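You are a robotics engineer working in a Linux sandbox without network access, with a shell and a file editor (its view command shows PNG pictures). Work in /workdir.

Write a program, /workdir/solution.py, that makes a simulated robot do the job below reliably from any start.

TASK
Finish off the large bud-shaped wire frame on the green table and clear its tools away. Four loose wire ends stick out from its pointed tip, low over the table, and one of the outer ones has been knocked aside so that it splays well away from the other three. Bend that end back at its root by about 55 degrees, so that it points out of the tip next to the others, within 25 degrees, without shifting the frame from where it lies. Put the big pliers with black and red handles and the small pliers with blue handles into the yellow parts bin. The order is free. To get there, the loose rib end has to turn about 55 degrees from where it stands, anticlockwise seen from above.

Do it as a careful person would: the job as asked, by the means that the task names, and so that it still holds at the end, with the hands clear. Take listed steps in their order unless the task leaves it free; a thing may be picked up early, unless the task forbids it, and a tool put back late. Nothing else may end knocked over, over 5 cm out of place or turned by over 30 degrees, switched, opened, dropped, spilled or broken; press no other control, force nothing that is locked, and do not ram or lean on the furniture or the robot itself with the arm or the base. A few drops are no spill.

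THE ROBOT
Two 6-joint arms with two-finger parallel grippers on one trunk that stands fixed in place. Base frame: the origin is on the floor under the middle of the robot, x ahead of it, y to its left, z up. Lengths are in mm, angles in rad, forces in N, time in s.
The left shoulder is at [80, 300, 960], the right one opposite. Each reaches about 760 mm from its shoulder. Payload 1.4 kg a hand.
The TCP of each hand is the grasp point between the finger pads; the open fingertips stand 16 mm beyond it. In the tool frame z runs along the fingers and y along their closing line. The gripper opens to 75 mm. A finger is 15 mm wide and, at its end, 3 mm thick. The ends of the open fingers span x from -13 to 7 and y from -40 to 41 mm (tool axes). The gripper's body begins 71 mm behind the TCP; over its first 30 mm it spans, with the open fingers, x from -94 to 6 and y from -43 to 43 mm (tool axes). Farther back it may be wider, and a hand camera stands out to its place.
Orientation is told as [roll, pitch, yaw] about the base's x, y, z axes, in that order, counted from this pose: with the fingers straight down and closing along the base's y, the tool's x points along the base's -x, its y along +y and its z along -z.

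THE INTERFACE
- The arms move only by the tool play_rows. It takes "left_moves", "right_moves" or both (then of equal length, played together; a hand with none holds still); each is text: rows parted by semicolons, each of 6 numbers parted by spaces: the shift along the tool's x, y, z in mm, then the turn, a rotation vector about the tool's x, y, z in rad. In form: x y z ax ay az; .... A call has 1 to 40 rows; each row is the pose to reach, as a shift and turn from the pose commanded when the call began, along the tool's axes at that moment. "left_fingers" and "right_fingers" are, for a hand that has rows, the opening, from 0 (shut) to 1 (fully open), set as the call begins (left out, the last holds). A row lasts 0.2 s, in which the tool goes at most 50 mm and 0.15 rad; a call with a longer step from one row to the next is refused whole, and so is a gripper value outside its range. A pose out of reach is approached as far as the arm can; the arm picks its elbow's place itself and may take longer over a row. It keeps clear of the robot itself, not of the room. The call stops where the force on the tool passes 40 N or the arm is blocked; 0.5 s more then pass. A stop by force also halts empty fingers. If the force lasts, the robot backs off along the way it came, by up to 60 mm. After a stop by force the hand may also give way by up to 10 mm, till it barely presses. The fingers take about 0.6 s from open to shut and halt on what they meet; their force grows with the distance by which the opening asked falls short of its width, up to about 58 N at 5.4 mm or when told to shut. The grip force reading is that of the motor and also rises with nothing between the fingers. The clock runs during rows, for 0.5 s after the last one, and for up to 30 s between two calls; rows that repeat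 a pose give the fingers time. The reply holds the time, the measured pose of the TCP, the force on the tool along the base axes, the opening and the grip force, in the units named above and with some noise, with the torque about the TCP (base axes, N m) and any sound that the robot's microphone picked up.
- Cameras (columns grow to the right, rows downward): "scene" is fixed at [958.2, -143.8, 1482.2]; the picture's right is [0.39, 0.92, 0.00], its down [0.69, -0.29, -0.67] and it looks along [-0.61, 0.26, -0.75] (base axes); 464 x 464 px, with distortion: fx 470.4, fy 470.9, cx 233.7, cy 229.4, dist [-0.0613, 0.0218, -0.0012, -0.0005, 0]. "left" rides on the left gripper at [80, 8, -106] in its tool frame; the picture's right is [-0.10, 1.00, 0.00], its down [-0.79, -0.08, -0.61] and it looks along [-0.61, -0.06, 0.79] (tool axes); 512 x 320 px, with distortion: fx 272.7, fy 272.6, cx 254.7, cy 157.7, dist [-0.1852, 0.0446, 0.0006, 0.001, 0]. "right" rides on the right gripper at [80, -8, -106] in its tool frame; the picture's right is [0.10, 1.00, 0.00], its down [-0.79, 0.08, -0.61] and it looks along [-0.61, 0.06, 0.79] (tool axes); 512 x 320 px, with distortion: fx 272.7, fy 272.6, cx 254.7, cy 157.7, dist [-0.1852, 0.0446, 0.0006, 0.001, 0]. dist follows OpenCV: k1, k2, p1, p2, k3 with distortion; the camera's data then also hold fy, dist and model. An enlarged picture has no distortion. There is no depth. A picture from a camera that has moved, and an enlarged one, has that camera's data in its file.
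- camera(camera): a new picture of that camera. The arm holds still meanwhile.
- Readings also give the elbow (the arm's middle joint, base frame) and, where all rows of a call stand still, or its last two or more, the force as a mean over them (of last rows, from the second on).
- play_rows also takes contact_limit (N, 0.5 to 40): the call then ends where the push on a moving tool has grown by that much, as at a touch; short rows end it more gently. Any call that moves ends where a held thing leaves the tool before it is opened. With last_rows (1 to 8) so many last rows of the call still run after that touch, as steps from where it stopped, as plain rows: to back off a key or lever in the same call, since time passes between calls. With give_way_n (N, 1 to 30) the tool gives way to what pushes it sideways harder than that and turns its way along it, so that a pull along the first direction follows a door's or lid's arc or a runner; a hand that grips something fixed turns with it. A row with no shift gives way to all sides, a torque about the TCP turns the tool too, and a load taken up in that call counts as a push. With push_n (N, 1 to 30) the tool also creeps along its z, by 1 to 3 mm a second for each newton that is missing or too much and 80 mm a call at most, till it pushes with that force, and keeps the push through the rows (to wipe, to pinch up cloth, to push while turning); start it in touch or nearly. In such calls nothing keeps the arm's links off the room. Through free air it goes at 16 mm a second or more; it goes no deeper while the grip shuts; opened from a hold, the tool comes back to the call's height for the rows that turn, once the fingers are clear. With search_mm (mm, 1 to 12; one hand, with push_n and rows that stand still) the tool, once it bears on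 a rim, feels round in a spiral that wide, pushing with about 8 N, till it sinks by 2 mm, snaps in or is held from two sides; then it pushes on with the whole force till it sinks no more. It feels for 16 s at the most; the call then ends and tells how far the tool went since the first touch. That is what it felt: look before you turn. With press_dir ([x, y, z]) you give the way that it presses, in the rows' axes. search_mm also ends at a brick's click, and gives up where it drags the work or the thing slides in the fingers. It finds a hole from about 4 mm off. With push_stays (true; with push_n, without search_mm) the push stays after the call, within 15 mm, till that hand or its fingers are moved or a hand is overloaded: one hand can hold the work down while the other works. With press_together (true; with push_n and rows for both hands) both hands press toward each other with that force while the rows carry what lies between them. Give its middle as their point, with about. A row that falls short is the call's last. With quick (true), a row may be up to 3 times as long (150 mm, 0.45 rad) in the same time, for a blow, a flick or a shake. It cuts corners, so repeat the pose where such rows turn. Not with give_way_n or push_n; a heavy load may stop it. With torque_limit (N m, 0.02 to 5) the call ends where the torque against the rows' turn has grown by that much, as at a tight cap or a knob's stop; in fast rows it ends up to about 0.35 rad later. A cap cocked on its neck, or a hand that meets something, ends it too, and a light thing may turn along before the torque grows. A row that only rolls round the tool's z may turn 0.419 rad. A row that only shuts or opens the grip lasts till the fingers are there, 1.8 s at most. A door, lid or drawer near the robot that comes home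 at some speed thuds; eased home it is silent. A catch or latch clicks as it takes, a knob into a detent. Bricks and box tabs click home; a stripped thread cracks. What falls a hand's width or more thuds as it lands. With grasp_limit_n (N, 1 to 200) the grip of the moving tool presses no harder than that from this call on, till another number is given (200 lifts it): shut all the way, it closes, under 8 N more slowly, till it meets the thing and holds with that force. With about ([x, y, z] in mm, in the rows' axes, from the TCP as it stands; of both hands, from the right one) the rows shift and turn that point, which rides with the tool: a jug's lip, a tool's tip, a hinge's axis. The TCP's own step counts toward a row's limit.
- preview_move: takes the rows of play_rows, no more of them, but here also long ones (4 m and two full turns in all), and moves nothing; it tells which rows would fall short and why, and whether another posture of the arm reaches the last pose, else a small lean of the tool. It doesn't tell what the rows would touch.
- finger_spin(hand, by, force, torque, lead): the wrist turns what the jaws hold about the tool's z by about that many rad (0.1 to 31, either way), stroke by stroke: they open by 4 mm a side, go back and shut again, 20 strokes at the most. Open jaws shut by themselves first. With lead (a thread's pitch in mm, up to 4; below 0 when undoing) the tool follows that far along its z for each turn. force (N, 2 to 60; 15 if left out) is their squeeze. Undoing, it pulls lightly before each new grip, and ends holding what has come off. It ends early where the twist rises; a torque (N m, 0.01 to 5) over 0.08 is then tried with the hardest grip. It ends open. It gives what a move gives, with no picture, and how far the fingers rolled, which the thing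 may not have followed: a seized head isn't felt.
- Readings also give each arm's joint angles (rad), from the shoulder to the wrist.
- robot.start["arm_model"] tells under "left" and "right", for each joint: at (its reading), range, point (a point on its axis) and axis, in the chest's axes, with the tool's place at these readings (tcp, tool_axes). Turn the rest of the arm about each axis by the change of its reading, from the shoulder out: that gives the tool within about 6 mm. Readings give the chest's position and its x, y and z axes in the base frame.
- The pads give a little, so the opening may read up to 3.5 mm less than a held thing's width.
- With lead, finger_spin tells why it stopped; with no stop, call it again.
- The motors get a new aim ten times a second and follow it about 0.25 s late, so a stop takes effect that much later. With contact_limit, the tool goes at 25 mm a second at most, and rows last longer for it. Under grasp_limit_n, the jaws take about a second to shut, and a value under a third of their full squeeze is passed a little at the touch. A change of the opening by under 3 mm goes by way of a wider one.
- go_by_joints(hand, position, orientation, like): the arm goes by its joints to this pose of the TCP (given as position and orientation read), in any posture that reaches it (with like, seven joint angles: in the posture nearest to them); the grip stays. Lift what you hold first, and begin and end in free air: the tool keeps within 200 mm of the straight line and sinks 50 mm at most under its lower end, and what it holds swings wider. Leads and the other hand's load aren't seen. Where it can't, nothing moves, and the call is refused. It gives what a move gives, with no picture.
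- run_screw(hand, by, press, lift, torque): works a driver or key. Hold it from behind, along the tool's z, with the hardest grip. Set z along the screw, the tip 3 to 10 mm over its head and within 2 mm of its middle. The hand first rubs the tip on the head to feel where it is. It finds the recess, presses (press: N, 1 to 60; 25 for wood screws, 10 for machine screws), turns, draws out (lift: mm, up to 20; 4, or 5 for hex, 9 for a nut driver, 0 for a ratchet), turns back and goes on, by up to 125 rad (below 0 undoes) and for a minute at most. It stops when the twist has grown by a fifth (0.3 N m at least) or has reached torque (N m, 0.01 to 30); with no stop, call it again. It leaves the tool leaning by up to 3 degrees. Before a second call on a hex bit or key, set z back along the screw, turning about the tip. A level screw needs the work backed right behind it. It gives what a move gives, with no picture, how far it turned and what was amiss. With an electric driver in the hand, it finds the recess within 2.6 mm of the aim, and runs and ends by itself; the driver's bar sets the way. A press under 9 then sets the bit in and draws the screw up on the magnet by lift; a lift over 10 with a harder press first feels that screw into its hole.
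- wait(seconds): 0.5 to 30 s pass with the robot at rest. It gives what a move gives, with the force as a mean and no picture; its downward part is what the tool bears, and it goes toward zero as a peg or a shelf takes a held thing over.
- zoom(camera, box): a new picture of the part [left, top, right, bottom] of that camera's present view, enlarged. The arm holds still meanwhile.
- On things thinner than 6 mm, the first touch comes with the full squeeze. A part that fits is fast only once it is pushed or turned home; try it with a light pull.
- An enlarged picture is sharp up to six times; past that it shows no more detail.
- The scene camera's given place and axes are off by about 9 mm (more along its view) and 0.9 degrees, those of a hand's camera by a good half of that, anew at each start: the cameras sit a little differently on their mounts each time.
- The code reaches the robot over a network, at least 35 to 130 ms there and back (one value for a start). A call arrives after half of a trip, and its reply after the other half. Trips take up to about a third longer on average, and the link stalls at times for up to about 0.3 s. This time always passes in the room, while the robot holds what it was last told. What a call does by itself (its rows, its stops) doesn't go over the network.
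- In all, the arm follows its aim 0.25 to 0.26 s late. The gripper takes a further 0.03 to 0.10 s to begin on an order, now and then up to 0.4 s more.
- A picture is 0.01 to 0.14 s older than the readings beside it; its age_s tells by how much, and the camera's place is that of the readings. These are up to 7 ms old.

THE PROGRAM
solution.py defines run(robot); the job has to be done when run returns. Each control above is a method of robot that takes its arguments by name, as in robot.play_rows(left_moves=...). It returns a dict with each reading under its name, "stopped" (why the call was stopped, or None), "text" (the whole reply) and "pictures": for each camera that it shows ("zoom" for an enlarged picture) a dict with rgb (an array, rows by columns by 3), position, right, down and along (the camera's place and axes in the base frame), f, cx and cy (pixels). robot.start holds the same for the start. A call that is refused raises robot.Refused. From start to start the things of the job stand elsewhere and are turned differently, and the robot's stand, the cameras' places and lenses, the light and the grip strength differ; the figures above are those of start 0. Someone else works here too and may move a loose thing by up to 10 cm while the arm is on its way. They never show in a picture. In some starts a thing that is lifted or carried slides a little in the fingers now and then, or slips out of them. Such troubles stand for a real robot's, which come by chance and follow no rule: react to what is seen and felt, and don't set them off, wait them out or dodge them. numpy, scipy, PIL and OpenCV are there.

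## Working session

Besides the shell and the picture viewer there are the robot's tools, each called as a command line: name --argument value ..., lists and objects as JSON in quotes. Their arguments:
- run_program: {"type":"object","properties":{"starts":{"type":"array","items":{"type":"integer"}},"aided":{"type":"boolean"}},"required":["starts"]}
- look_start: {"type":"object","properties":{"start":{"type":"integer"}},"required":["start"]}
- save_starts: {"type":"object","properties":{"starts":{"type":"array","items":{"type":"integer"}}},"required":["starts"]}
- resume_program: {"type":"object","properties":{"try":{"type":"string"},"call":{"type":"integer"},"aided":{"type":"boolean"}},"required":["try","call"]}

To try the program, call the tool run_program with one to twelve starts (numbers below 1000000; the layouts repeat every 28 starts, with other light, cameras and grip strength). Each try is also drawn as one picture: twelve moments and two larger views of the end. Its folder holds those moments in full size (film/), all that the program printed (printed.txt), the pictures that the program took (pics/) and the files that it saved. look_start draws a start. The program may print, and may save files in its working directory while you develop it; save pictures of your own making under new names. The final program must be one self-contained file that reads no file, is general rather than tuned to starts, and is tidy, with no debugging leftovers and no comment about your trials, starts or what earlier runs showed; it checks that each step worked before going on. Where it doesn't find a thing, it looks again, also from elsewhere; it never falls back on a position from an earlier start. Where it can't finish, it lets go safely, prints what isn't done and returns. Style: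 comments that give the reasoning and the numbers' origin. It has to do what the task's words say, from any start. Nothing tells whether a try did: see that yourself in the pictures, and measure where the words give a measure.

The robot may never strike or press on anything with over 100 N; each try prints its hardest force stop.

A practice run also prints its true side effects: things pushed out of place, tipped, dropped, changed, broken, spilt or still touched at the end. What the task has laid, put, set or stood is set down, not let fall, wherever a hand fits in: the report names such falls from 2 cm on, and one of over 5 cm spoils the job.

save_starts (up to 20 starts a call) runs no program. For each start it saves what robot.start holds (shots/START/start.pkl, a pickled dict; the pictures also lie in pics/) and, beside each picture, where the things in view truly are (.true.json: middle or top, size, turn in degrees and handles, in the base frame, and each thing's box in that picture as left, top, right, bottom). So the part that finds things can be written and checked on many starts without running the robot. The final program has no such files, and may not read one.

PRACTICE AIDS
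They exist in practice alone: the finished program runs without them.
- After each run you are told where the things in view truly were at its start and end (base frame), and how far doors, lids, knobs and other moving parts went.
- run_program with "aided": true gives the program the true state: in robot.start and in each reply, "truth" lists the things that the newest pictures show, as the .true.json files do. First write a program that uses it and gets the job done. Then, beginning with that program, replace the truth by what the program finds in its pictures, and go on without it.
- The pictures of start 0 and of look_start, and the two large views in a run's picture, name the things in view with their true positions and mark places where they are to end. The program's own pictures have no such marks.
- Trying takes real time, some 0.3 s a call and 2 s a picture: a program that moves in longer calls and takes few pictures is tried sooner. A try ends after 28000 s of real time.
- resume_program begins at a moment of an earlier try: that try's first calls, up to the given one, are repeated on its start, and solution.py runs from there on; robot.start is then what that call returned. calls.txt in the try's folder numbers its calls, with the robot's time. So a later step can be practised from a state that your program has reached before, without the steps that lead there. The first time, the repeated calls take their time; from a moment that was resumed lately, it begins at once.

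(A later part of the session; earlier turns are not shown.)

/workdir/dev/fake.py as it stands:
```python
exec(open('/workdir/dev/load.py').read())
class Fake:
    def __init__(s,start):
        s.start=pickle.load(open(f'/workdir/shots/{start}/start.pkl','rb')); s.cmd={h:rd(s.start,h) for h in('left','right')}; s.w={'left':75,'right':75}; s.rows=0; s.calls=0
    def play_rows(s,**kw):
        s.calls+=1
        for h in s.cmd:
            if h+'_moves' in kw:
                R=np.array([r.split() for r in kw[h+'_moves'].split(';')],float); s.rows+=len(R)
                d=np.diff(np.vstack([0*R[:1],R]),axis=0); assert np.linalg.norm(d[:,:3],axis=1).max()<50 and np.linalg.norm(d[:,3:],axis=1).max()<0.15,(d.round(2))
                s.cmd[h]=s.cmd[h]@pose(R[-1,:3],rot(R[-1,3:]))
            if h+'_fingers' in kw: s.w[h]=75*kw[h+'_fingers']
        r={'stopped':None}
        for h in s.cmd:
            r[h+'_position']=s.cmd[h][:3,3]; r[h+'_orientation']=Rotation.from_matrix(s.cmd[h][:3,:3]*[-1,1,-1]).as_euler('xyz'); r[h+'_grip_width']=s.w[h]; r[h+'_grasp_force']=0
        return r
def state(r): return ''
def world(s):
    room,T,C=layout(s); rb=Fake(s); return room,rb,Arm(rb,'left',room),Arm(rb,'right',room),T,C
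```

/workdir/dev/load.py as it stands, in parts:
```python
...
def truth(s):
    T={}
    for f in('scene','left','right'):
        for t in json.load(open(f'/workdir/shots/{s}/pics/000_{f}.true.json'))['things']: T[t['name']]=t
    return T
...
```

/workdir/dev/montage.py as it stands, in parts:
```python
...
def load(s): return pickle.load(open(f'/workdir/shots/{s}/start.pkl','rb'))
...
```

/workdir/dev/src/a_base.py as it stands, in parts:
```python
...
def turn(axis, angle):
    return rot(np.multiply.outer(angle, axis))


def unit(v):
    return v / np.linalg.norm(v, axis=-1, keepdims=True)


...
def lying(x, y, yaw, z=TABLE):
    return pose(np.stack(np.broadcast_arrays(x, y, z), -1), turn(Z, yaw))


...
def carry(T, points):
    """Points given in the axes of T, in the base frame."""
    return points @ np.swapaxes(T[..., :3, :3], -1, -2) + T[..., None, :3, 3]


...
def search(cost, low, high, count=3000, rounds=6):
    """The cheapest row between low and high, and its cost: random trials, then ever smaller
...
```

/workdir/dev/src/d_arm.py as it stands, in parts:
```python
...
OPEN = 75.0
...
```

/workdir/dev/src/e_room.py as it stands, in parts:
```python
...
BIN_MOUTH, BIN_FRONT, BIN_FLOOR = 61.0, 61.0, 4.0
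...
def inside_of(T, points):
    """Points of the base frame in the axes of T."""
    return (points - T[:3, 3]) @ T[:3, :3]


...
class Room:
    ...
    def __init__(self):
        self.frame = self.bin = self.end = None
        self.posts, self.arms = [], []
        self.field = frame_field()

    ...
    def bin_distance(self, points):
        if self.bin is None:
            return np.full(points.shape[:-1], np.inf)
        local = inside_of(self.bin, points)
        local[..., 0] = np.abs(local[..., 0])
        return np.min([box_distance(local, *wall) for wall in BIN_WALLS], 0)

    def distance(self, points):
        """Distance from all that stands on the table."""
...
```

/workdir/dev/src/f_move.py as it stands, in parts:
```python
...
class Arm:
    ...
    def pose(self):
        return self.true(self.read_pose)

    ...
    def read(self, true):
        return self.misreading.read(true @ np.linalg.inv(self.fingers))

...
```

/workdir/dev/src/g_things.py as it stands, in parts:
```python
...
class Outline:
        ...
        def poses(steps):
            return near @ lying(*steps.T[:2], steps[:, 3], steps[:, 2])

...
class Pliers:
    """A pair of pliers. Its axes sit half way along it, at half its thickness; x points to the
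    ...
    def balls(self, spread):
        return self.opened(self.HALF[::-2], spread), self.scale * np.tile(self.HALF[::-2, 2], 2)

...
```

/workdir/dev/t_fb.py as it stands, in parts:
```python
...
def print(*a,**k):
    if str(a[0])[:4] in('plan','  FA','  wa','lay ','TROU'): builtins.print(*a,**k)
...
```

```bash
cd /workdir; cat > dev/src/i_plan.py <<'E'


# ---------------------------------------------------------------- planning the pliers' way

OVER_BIN = np.array([(0, -25, 142), (0, -14, 110), (0, 0, 72), (0, 0, 36), (0, 0, 0)])


def short_of(value, wanted, scale):
    """A price that rises with the square of what is missing."""
    return (np.maximum(wanted - value, 0) / scale) ** 2


def grips(pliers, flip, pitch):
    """The hand in the pliers' axes: across both grips at their necks, near the centre of mass,
    with the fingertips level with the underside."""
    axes = turn(Z, np.pi * np.round(flip)) @ turn(Y, np.pi + pitch)
    tips = np.multiply.outer(9 * np.abs(np.sin(pitch)) - pliers.rest, Z) + 10 * pliers.scale * X
    return pose(tips - axes @ [-6, 0, 16], axes)


def hand_price(arm, poses, opening, wanted):
    """What speaks against runs of poses (first axis): joints near their limits, and less room
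    than wanted. The table doesn't count, as the fingers are to touch it."""
    reach = arm.reach(poses).min(0)
    price = short_of(reach, 0.25, 0.15) + np.where(reach < 0.05, 300 + 300 * (0.05 - reach), 0)
    able = reach >= 0.05
    if able.any():
        centres, radii = arm.balls(poses[:, able], opening)
        room = (arm.room.distance(centres) - radii).min((0, 2))
        price[able] += np.minimum(short_of(room, wanted, wanted / 4), 200 - room)
    return price


def table_price(arm, hands):
    """For hand poses at the table, which are reached from above."""
    return hand_price(arm, np.array([pose(up * Z) @ hands for up in (0, 40, 90)]), OPEN, 24)


def in_bin(room, pliers, choices):
    """A choice is the place on the bin's floor, which way the jaws point, a slant to the bin's
    length, and a slope and a lean. Gives poses in the bin's axes."""
    x, y, end, slant, slope, lean = choices.T
    axes = turn(Z, np.pi * (np.round(end) - 0.5) + slant) @ turn(Y, slope) @ turn(X, lean)
    centres, radii = pliers.balls(0.0)
    lowest = (axes[:, 2] @ centres.T - radii).min(1)
    return pose(np.c_[x, y, BIN_FLOOR - lowest], axes)


def bin_price(arm, pliers, grip, choices):
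    room = arm.room
    ends = in_bin(room, pliers, choices)
    run = room.bin @ pose(OVER_BIN)[:, None] @ ends
    # The pliers may brush a wall that they are already below the rim of, so they keep 3 mm
    # farther from the low front, which they pass last.
    centres, radii = pliers.balls(0.0)
    fit = (room.bin_distance(carry(run[[1, 4]], centres) - 3 * room.bin[:3, 1]) - radii).min((0, 2))
    fall = ends[:, 2, 3] - BIN_FLOOR - pliers.rest
    price = short_of(fit, 12, 3) + (fall / 7) ** 2
    for other in room.pliers:
        if other.stowed and other is not pliers:
            price += short_of(np.abs(inside_of(other.pose, run[4, :, :3, 3])[:, 1]), 55, 35)
    hands = run @ grip
    likely = price < 40
    price[~likely] += 700
    if likely.any():
        price[likely] += hand_price(arm, hands[:, likely], 60 * pliers.scale, 20)
    return price


BIN_LOW, BIN_HIGH = [-35, -30, 0, -0.5, -0.2, -0.35], [35, 30, 1, 0.5, 0.2, 0.35]


def plan_direct(arm, pliers, lies):
    """The grip and the pose in the bin, and their price."""
    def cost(choices):
        grip = grips(pliers, *choices.T[:2])
        price = bin_price(arm, pliers, grip, choices[:, 2:]) + (choices[:, 1] / 0.4) ** 2
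        likely = price < 200
        price[~likely] += 500
        if likely.any() and lies is not None:
            price[likely] += table_price(arm, lies @ grip[likely])
        return price
    plans = [search(cost, [flip, -0.6, *BIN_LOW], [flip, 0.6, *BIN_HIGH], 6000, 8) for flip in (0, 1)]
    return min(plans, key=lambda plan: plan[1])
E
sed -i 's/self.posts, self.arms = \[\], \[\]/self.posts, self.arms, self.pliers = [], [], []/' dev/src/e_room.py
cat > dev/t_pp.py <<'E'
exec(open('/workdir/dev/fake.py').read())
for s in map(int,sys.argv[1:]):
    room,rb,L,R,T,C=world(s); room.end=np.zeros(3)
    for n,p in {'combination pliers':Pliers('big',1,'red',-5),'small blue pliers':Pliers('blue',.8,'blue',-110)}.items():
        P=lying(*T[n]['centre'][:2],np.radians(T[n]['yaw']),720+p.rest)@pose([0,12.5*p.scale,0]); o='%2d %-4s'%(s,p.name); t0=time.time()
        for arm,lies in((L,P),(R,P),(R,None)):
            c,price=plan_direct(arm,p,lies)
            o+=' | %s %5.1f '%(arm.name[0],price)
            if price<100: o+='f%d p%3.0f xy%3.0f,%3.0f e%d '%(c[0],np.degrees(c[1]),c[2],c[3],round(c[4]))+str(np.degrees(c[5:]).round().astype(int).tolist())
        print(o,'%.0fs'%(time.time()-t0),flush=True)
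E
export OMP_NUM_THREADS=1 OPENBLAS_NUM_THREADS=1; (python3 dev/t_pp.py $(seq 0 13) > /tmp/a.txt &  python3 dev/t_pp.py $(seq 14 27) > /tmp/b.txt; wait); cat /tmp/a.txt /tmp/b.txt
```

```text
Still running in the background as job /tmp/bash_jobs.1000/920f6f0bdc48 (pid 3593).
```

```bash
sleep 1; cat /tmp/a.txt /tmp/b.txt; top -bn1 | head -12
```

```text
 0 big  | l  10.6 f0 p-34 xy-12,  4 e1 [8, 9, 12] | r 354.5  | r   6.1 f0 p -1 xy-14,  3 e0 [0, 3, -16] 20s
 0 blue | l   1.5 f1 p-27 xy  8, -7 e0 [-4, 1, 7] | r 387.5  | r   0.1 f0 p  6 xy  3, 13 e0 [0, 2, 3] 26s
 1 big  | l  23.3 f1 p 22 xy -5, -3 e0 [-25, 6, 16] | r   7.8 f1 p-27 xy 17,  2 e0 [-8, -1, 14] | r   6.0 f1 p  8 xy 16,  3 e0 [2, 5, 18] 20s
 1 blue | l  24.1 f1 p-33 xy 11, 21 e1 [-2, -11, -16] | r 387.5  | r   0.0 f1 p  0 xy -6, -8 e0 [0, 1, -6] 27s
 2 big  | l  23.9 f1 p 17 xy -5, -2 e0 [-25, 1, 13] | r 393.5  | r   6.2 f1 p 12 xy 17,  3 e0 [3, 6, 18] 23s
 2 blue | l   8.5 f1 p-20 xy  1, 20 e1 [1, -10, -7] | r 387.4  | r   0.0 f1 p -1 xy  7,-10 e0 [0, 1, 8] 29s
 3 big  | l   7.9 f1 p-14 xy-20,  2 e0 [4, 8, -18] | r   6.3 f0 p -8 xy-15,  3 e1 [2, 3, 16] | r   6.1 f1 p  6 xy 14,  3 e0 [2, 4, 16] 25s
 3 blue | l  17.2 f0 p 10 xy  6, 14 e0 [-26, -4, -20] | r 387.5  | r   0.1 f0 p -0 xy  7, -7 e1 [0, 1, -8] 32s
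 4 big  | l   6.2 f0 p -9 xy-18,  3 e1 [2, 4, 19] | r  23.9 f1 p-16 xy -3,  4 e1 [2, -11, 1] | r   6.3 f0 p -1 xy -8,  3 e0 [-1, 4, -8] 25s
 4 blue | l   0.0 f0 p -2 xy -7, -9 e1 [0, 1, 8] | r 387.6  | r   0.1 f0 p  6 xy -0, 12 e0 [0, 2, 0] 31s
 5 big  | l  33.5 f1 p 34 xy  8, 12 e1 [-28, 8, 20] | r  37.2 f1 p-27 xy-17,  1 e0 [11, -2, -13] | r   6.4 f1 p  5 xy  9,  3 e0 [1, 1, 10] 26s
 5 blue | l   2.7 f1 p-34 xy -9, -0 e0 [5, 1, -7] | r 387.5  | r   0.1 f0 p  1 xy  8, -8 e1 [0, 0, -8] 29s
 6 big  | l   9.5 f0 p-34 xy-13,  4 e1 [7, 8, 13] | r  47.2 f1 p -8 xy -2,  3 e0 [1, -7, -3] | r   6.1 f0 p -1 xy-13,  3 e0 [-1, 4, -14] 23s
 6 blue | l   1.3 f0 p-22 xy-14,-11 e1 [5, -2, 12] | r 387.6  | r   0.1 f0 p  5 xy -2, 11 e0 [0, 2, -1] 28s
 7 big  | l   7.0 f0 p-12 xy-19,  3 e1 [1, 3, 19] | r  26.9 f1 p-24 xy-12,  4 e1 [1, -10, 8] | r   6.1 f0 p -3 xy-15,  3 e0 [-1, 6, -16] 23s
 7 blue | l   0.4 f0 p-13 xy -8, -9 e1 [2, 0, 8] | r 387.5  | r   0.1 f0 p  5 xy -1, 11 e0 [0, 2, -1] 32s
 8 big  | l   6.5 f0 p -8 xy-10,  3 e1 [2, 3, 11] | r   8.8 f1 p -6 xy -4,  3 e1 [-1, -9, 4] | r   6.1 f0 p -3 xy 14,  3 e0 [1, 5, 16] 27s
 8 blue | l   1.8 f1 p-30 xy -8, -6 e0 [4, 1, -6] | r 387.5  | r   0.1 f0 p  6 xy -1, 11 e0 [0, 1, -1] 34s
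 9 big  | l  15.1 f1 p 16 xy-10,  2 e0 [-3, 7, -11] | r 396.0  | r   7.4 f0 p  3 xy 12,  3 e0 [0, -2, 12] 21s
 9 blue | l   0.6 f0 p -5 xy-12, -2 e1 [1, 2, 11] | r 389.7  | r   1.8 f0 p  4 xy -1, -6 e0 [0, -5, 0] 22s
10 big  | l  24.3 f0 p-20 xy-16,  4 e1 [4, -6, 15] | r  31.4 f1 p-16 xy  2,  3 e0 [0, -3, 2] | r   6.0 f1 p  6 xy 14,  3 e0 [1, 2, 15] 25s
10 blue | l   0.9 f1 p-20 xy -6,-12 e0 [2, 3, -5] | r 387.5  | r   0.1 f0 p  0 xy  8,-12 e1 [0, 2, -8] 32s
14 big  | l   6.6 f1 p -5 xy-19,  3 e0 [-1, 3, -18] | r   6.5 f0 p -5 xy  2,  3 e0 [0, 6, 2] | r   6.3 f0 p -2 xy -8,  3 e0 [-1, 4, -9] 22s
14 blue | l   0.2 f1 p -9 xy-10,-11 e0 [2, 1, -10] | r 387.5  | r   0.1 f0 p  6 xy -1, 14 e0 [0, 1, -1] 26s
15 big  | l   8.4 f0 p-21 xy-18,  4 e1 [4, -1, 17] | r  17.2 f1 p-17 xy-11,  2 e0 [4, -7, -11] | r   6.2 f0 p  1 xy-15,  3 e0 [1, 2, -16] 18s
15 blue | l   0.6 f1 p-15 xy-15,-12 e0 [4, 2, -13] | r 387.6  | r   0.1 f0 p  4 xy -1, 10 e0 [0, 2, -1] 25s
16 big  | l   6.9 f1 p-12 xy -8,  3 e0 [2, 0, -8] | r   6.3 f0 p -2 xy -9,  3 e0 [-1, 4, -10] | r   6.1 f0 p -2 xy-14,  3 e0 [-1, 5, -15] 26s
16 blue | l   0.2 f1 p -7 xy -8, -8 e0 [1, 2, -7] | r 387.5  | r   0.2 f0 p  4 xy  1, 11 e0 [0, 3, 1] 33s
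17 big  | l  11.8 f0 p-29 xy-16,  4 e1 [6, 5, 15] | r  13.9 f1 p-27 xy-15,  1 e0 [13, 1, -11] | r   6.3 f1 p  8 xy 14,  3 e0 [1, 2, 15] 27s
17 blue | l   0.7 f1 p-16 xy-14,-12 e0 [4, 2, -11] | r 387.6  | r   0.1 f0 p  6 xy -5, 11 e0 [0, 1, -4] 34s
18 big  | l   9.4 f1 p-16 xy-11,  2 e0 [3, 8, -10] | r   8.4 f1 p-10 xy 10,  3 e0 [-2, -6, 10] | r   6.5 f1 p  2 xy-12,  3 e0 [0, -1, -13] 24s
18 blue | l   0.9 f1 p-16 xy-22,-11 e0 [5, 3, -17] | r 387.5  | r   0.1 f1 p  4 xy  8, -7 e0 [1, 0, 8] 32s
19 big  | l   6.1 f1 p  4 xy-13,  3 e0 [-1, 4, -14] | r   8.6 f0 p-13 xy  0,  3 e0 [0, 11, 0] | r   6.4 f0 p -1 xy  1,  3 e0 [0, 3, 0] 24s
19 blue | l   0.2 f0 p -8 xy -6,  3 e1 [1, -1, 6] | r 387.6  | r   0.1 f0 p  6 xy  6, 13 e0 [-1, 2, 6] 28s
20 big  | l   8.1 f1 p-31 xy 20,  1 e0 [-10, 5, 14] | r   6.3 f0 p -6 xy-17,  3 e1 [1, 1, 17] | r   5.9 f1 p  7 xy 15,  3 e0 [1, 3, 16] 21s
20 blue | l   3.8 f0 p-34 xy 19,-11 e1 [-9, -3, -15] | r 387.4  | r   0.0 f1 p -1 xy  7, 12 e0 [0, 1, 7] 24s
21 big  | l   5.9 f1 p  7 xy-16,  3 e0 [-2, 2, -17] | r  14.9 f1 p-16 xy  2,  3 e1 [0, -11, 0] | r   6.1 f0 p -2 xy-14,  3 e0 [-1, 4, -14] 26s
21 blue | l   7.9 f1 p-34 xy  7, -8 e0 [-4, 1, 5] | r 387.5  | r   0.1 f1 p  5 xy  2, -4 e1 [0, -2, -2] 33s
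22 big  | l  42.8 f1 p  7 xy-18,  3 e0 [-1, 3, -19] | r  67.7 f1 p-32 xy 13,  6 e1 [-17, -10, -12] | r   6.4 f0 p -1 xy  4,  3 e0 [0, 3, 5] 27s
22 blue | l   0.1 f1 p -3 xy -6, 16 e0 [0, 1, -6] | r 387.6  | r   0.1 f1 p  6 xy  2, -6 e1 [0, -1, -2] 30s
23 big  | l   6.0 f1 p  5 xy-16,  3 e0 [-1, 1, -17] | r  30.3 f1 p-15 xy 10,  3 e1 [2, -11, -6] | r   6.5 f0 p -3 xy -5,  3 e0 [-1, 6, -5] 27s
23 blue | l   0.1 f0 p -2 xy -9, -5 e1 [1, 1, 9] | r 387.5  | r   0.1 f1 p  5 xy  3, -6 e1 [0, -1, -3] 31s
24 big  | l  12.2 f1 p-30 xy-21,  1 e0 [9, 1, -16] | r  14.7 f1 p-31 xy-19,  2 e0 [10, -6, -15] | r   6.3 f0 p -3 xy -9,  3 e0 [-1, 5, -9] 24s
top - 15:21:03 up  2:24,  0 users,  load average: 2.07, 1.88, 1.18
Tasks: 85 total, 3 running, 81 sleep, 1 d-sleep, 0 stopped, 0 zombie
%Cpu(s): 92.9 us,  7.1 sy,  0.0 ni,  0.0 id,  0.0 wa,  0.0 hi,  0.0 si,  0.0 st 
MiB Mem :   3984.8 total,   3280.2 free,    650.0 used,    275.3 buff/cache     
MiB Swap:      0.0 total,      0.0 free,      0.0 used.   3334.8 avail Mem 

  PID USER      PR  NI    VIRT    RES    SHR S  %CPU  %MEM     TIME+ COMMAND
 3599 agent     20   0  454924 134904  53492 R  98.4   3.3   9:27.69 python3.13
 3602 agent     20   0  494516 178548  53676 R  98.4   4.4   9:26.63 python3.13
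 3401 root      20   0       0      0      0 I   4.9   0.0   0:07.08 kdamond.0
 3622 agent     20   0    8484   5572   3316 R   4.9   0.1   0:00.01 top
    1 root      10 -10   66200  13612  10208 S   0.0   0.3   0:24.36 process_a+
```

```bash
cd /workdir; pkill -f t_pp.py; tail -n +23 /tmp/a.txt | cut -c1-130; tail -n +22 /tmp/b.txt | cut -c1-130; cat > dev/t_sf.py <<'E'
exec(open('/workdir/dev/load.py').read())
def tri(obs):
    A=np.zeros((3,3)); b=np.zeros(3)
    for s,px in obs:
        p=pickle.load(open(f'/workdir/shots/{s}/start.pkl','rb'))['pictures']['scene']
        n=cv2.undistortPoints(np.array([[px]],float),np.array([[p['f'],0,p['cx']],[0,p['fy'],p['cy']],[0,0,1]]),np.array(p['dist'],float))[0,0]
        d=unit(n[0]*np.array(p['right'])+n[1]*np.array(p['down'])+np.array(p['along'])); M=np.eye(3)-np.outer(d,d); A+=M; b+=M@np.array(p['position'])
    return np.linalg.solve(A,b).round()
print('front left top',tri([(0,(330,107)),(1,(872-464,158)),(3,(1292-928,213)),(24,(386,1128-928)),(16,(1322-928,1186-928))]))
print('front left bottom',tri([(0,(327,128)),(1,(866-464,186)),(3,(1288-928,236)),(24,(384,1150-928)),(16,(1314-928,1210-928))]))
print('front right top',tri([(1,(550-464,91)),(3,(1035-928,166)),(24,(172,1024-928)),(20,(983-928,606-464))]))
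print('back left top',tri([(3,(1302-928,184)),(24,(420,1092-928))]))
for s in range(32):
    for n,t in truth(s).items():
        if any(k in n for k in('cord','lamp','stool')) and s<12: print(s,n,t.get('centre'),t.get('size'))
    st=pickle.load(open(f'/workdir/shots/{s}/start.pkl','rb'))
    if s<28 and max(st['left_position'][2],st['right_position'][2])>900: print(s,st['left_position'],st['right_position'])
E
python3 dev/t_sf.py
```

```text
11 big  | l  24.0 f0 p -4 xy-17,  3 e1 [0, 0, 17] | r 394.0  | r   6.1 f0 p  1 xy-13,  3 e0 [0, 2, -14] 20s
11 blue | l   0.0 f1 p  0 xy -7, -5 e0 [0, 1, -8] | r 387.6  | r   0.2 f1 p  7 xy -8, -5 e1 [1, -1, 8] 26s
12 big  | l  24.3 f1 p 23 xy -5, -2 e0 [-24, 5, 8] | r   7.3 f1 p-20 xy  1,  3 e0 [0, 2, 1] | r   6.1 f1 p  7 xy 15,  3 e0 [2, 2, 
12 blue | l  10.0 f1 p-10 xy 26, 22 e1 [-15, -6, -18] | r 387.5  | r   0.0 f0 p  1 xy  8,-11 e1 [0, 1, -8] 28s
13 big  | l   6.8 f0 p-11 xy-15,  3 e1 [3, 4, 16] | r  10.7 f1 p -6 xy -9,  3 e1 [0, -8, 9] | r   6.3 f0 p -0 xy-10,  3 e0 [0, 3, 
24 blue | l   1.7 f1 p-28 xy-14,-12 e0 [5, 3, -10] | r 387.5  | r   0.0 f1 p  0 xy  8,  8 e0 [0, 1, 8] 27s
25 big  | l   6.7 f0 p-14 xy-19,  3 e1 [2, 5, 19] | r  11.3 f1 p-11 xy -5,  3 e1 [-1, -11, 4] | r   6.3 f0 p -2 xy-14,  3 e0 [0, 5
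25 blue | l   0.1 f1 p -7 xy -8,-10 e0 [1, 0, -8] | r 387.5  | r   0.1 f0 p  5 xy  1, 13 e0 [0, 2, 0] 31s
26 big  | l   9.0 f0 p-25 xy-20,  4 e1 [6, 5, 18] | r  13.8 f1 p-19 xy -2,  2 e0 [6, -3, -3] | r   6.4 f0 p -3 xy -8,  3 e0 [-1, 5
26 blue | l   3.7 f1 p-34 xy  3, -0 e0 [-1, 2, 2] | r 387.8  | r   0.2 f1 p  8 xy  0,  3 e1 [0, -1, 0] 25s
front left top [148. 417. 863.]
front left bottom [148. 427. 787.]
front right top [ 117. -493.  810.]
back left top [ 48. 418. 914.]
1 red lamp cord [148.0, -549.0, 1093.0] None
2 red lamp cord [148.0, -549.0, 1093.0] None
2 [236.3, 135.0, 1034.6] [397.8, -302.8, 884.5]
4 red lamp cord [98.0, -549.0, 1093.0] None
5 red lamp cord [148.0, -599.0, 1093.0] None
6 red lamp cord [148.0, -549.0, 1093.0] None
7 red lamp cord [148.0, -549.0, 1093.0] None
7 [230.2, 148.8, 1034.2] [397.2, -299.9, 884.5]
9 red lamp cord [98.0, -499.0, 1093.0] None
11 red lamp cord [148.0, -499.0, 1093.0] None
12 [236.1, 139.9, 1033.9] [397.6, -300.4, 884.4]
15 [233.4, 139.9, 1034.5] [397.7, -303.0, 884.7]
16 [306.0, 300.0, 1033.4] [234.9, -136.5, 1034.6]
21 [269.8, 195.5, 1034.5] [397.1, -300.3, 884.4]
22 [233.9, 139.8, 1034.5] [397.5, -300.8, 884.5]
23 [227.9, 153.3, 1033.9] [394.2, -300.0, 884.3]
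27 [264.1, 206.4, 1034.4] [393.5, -299.3, 884.5]
```

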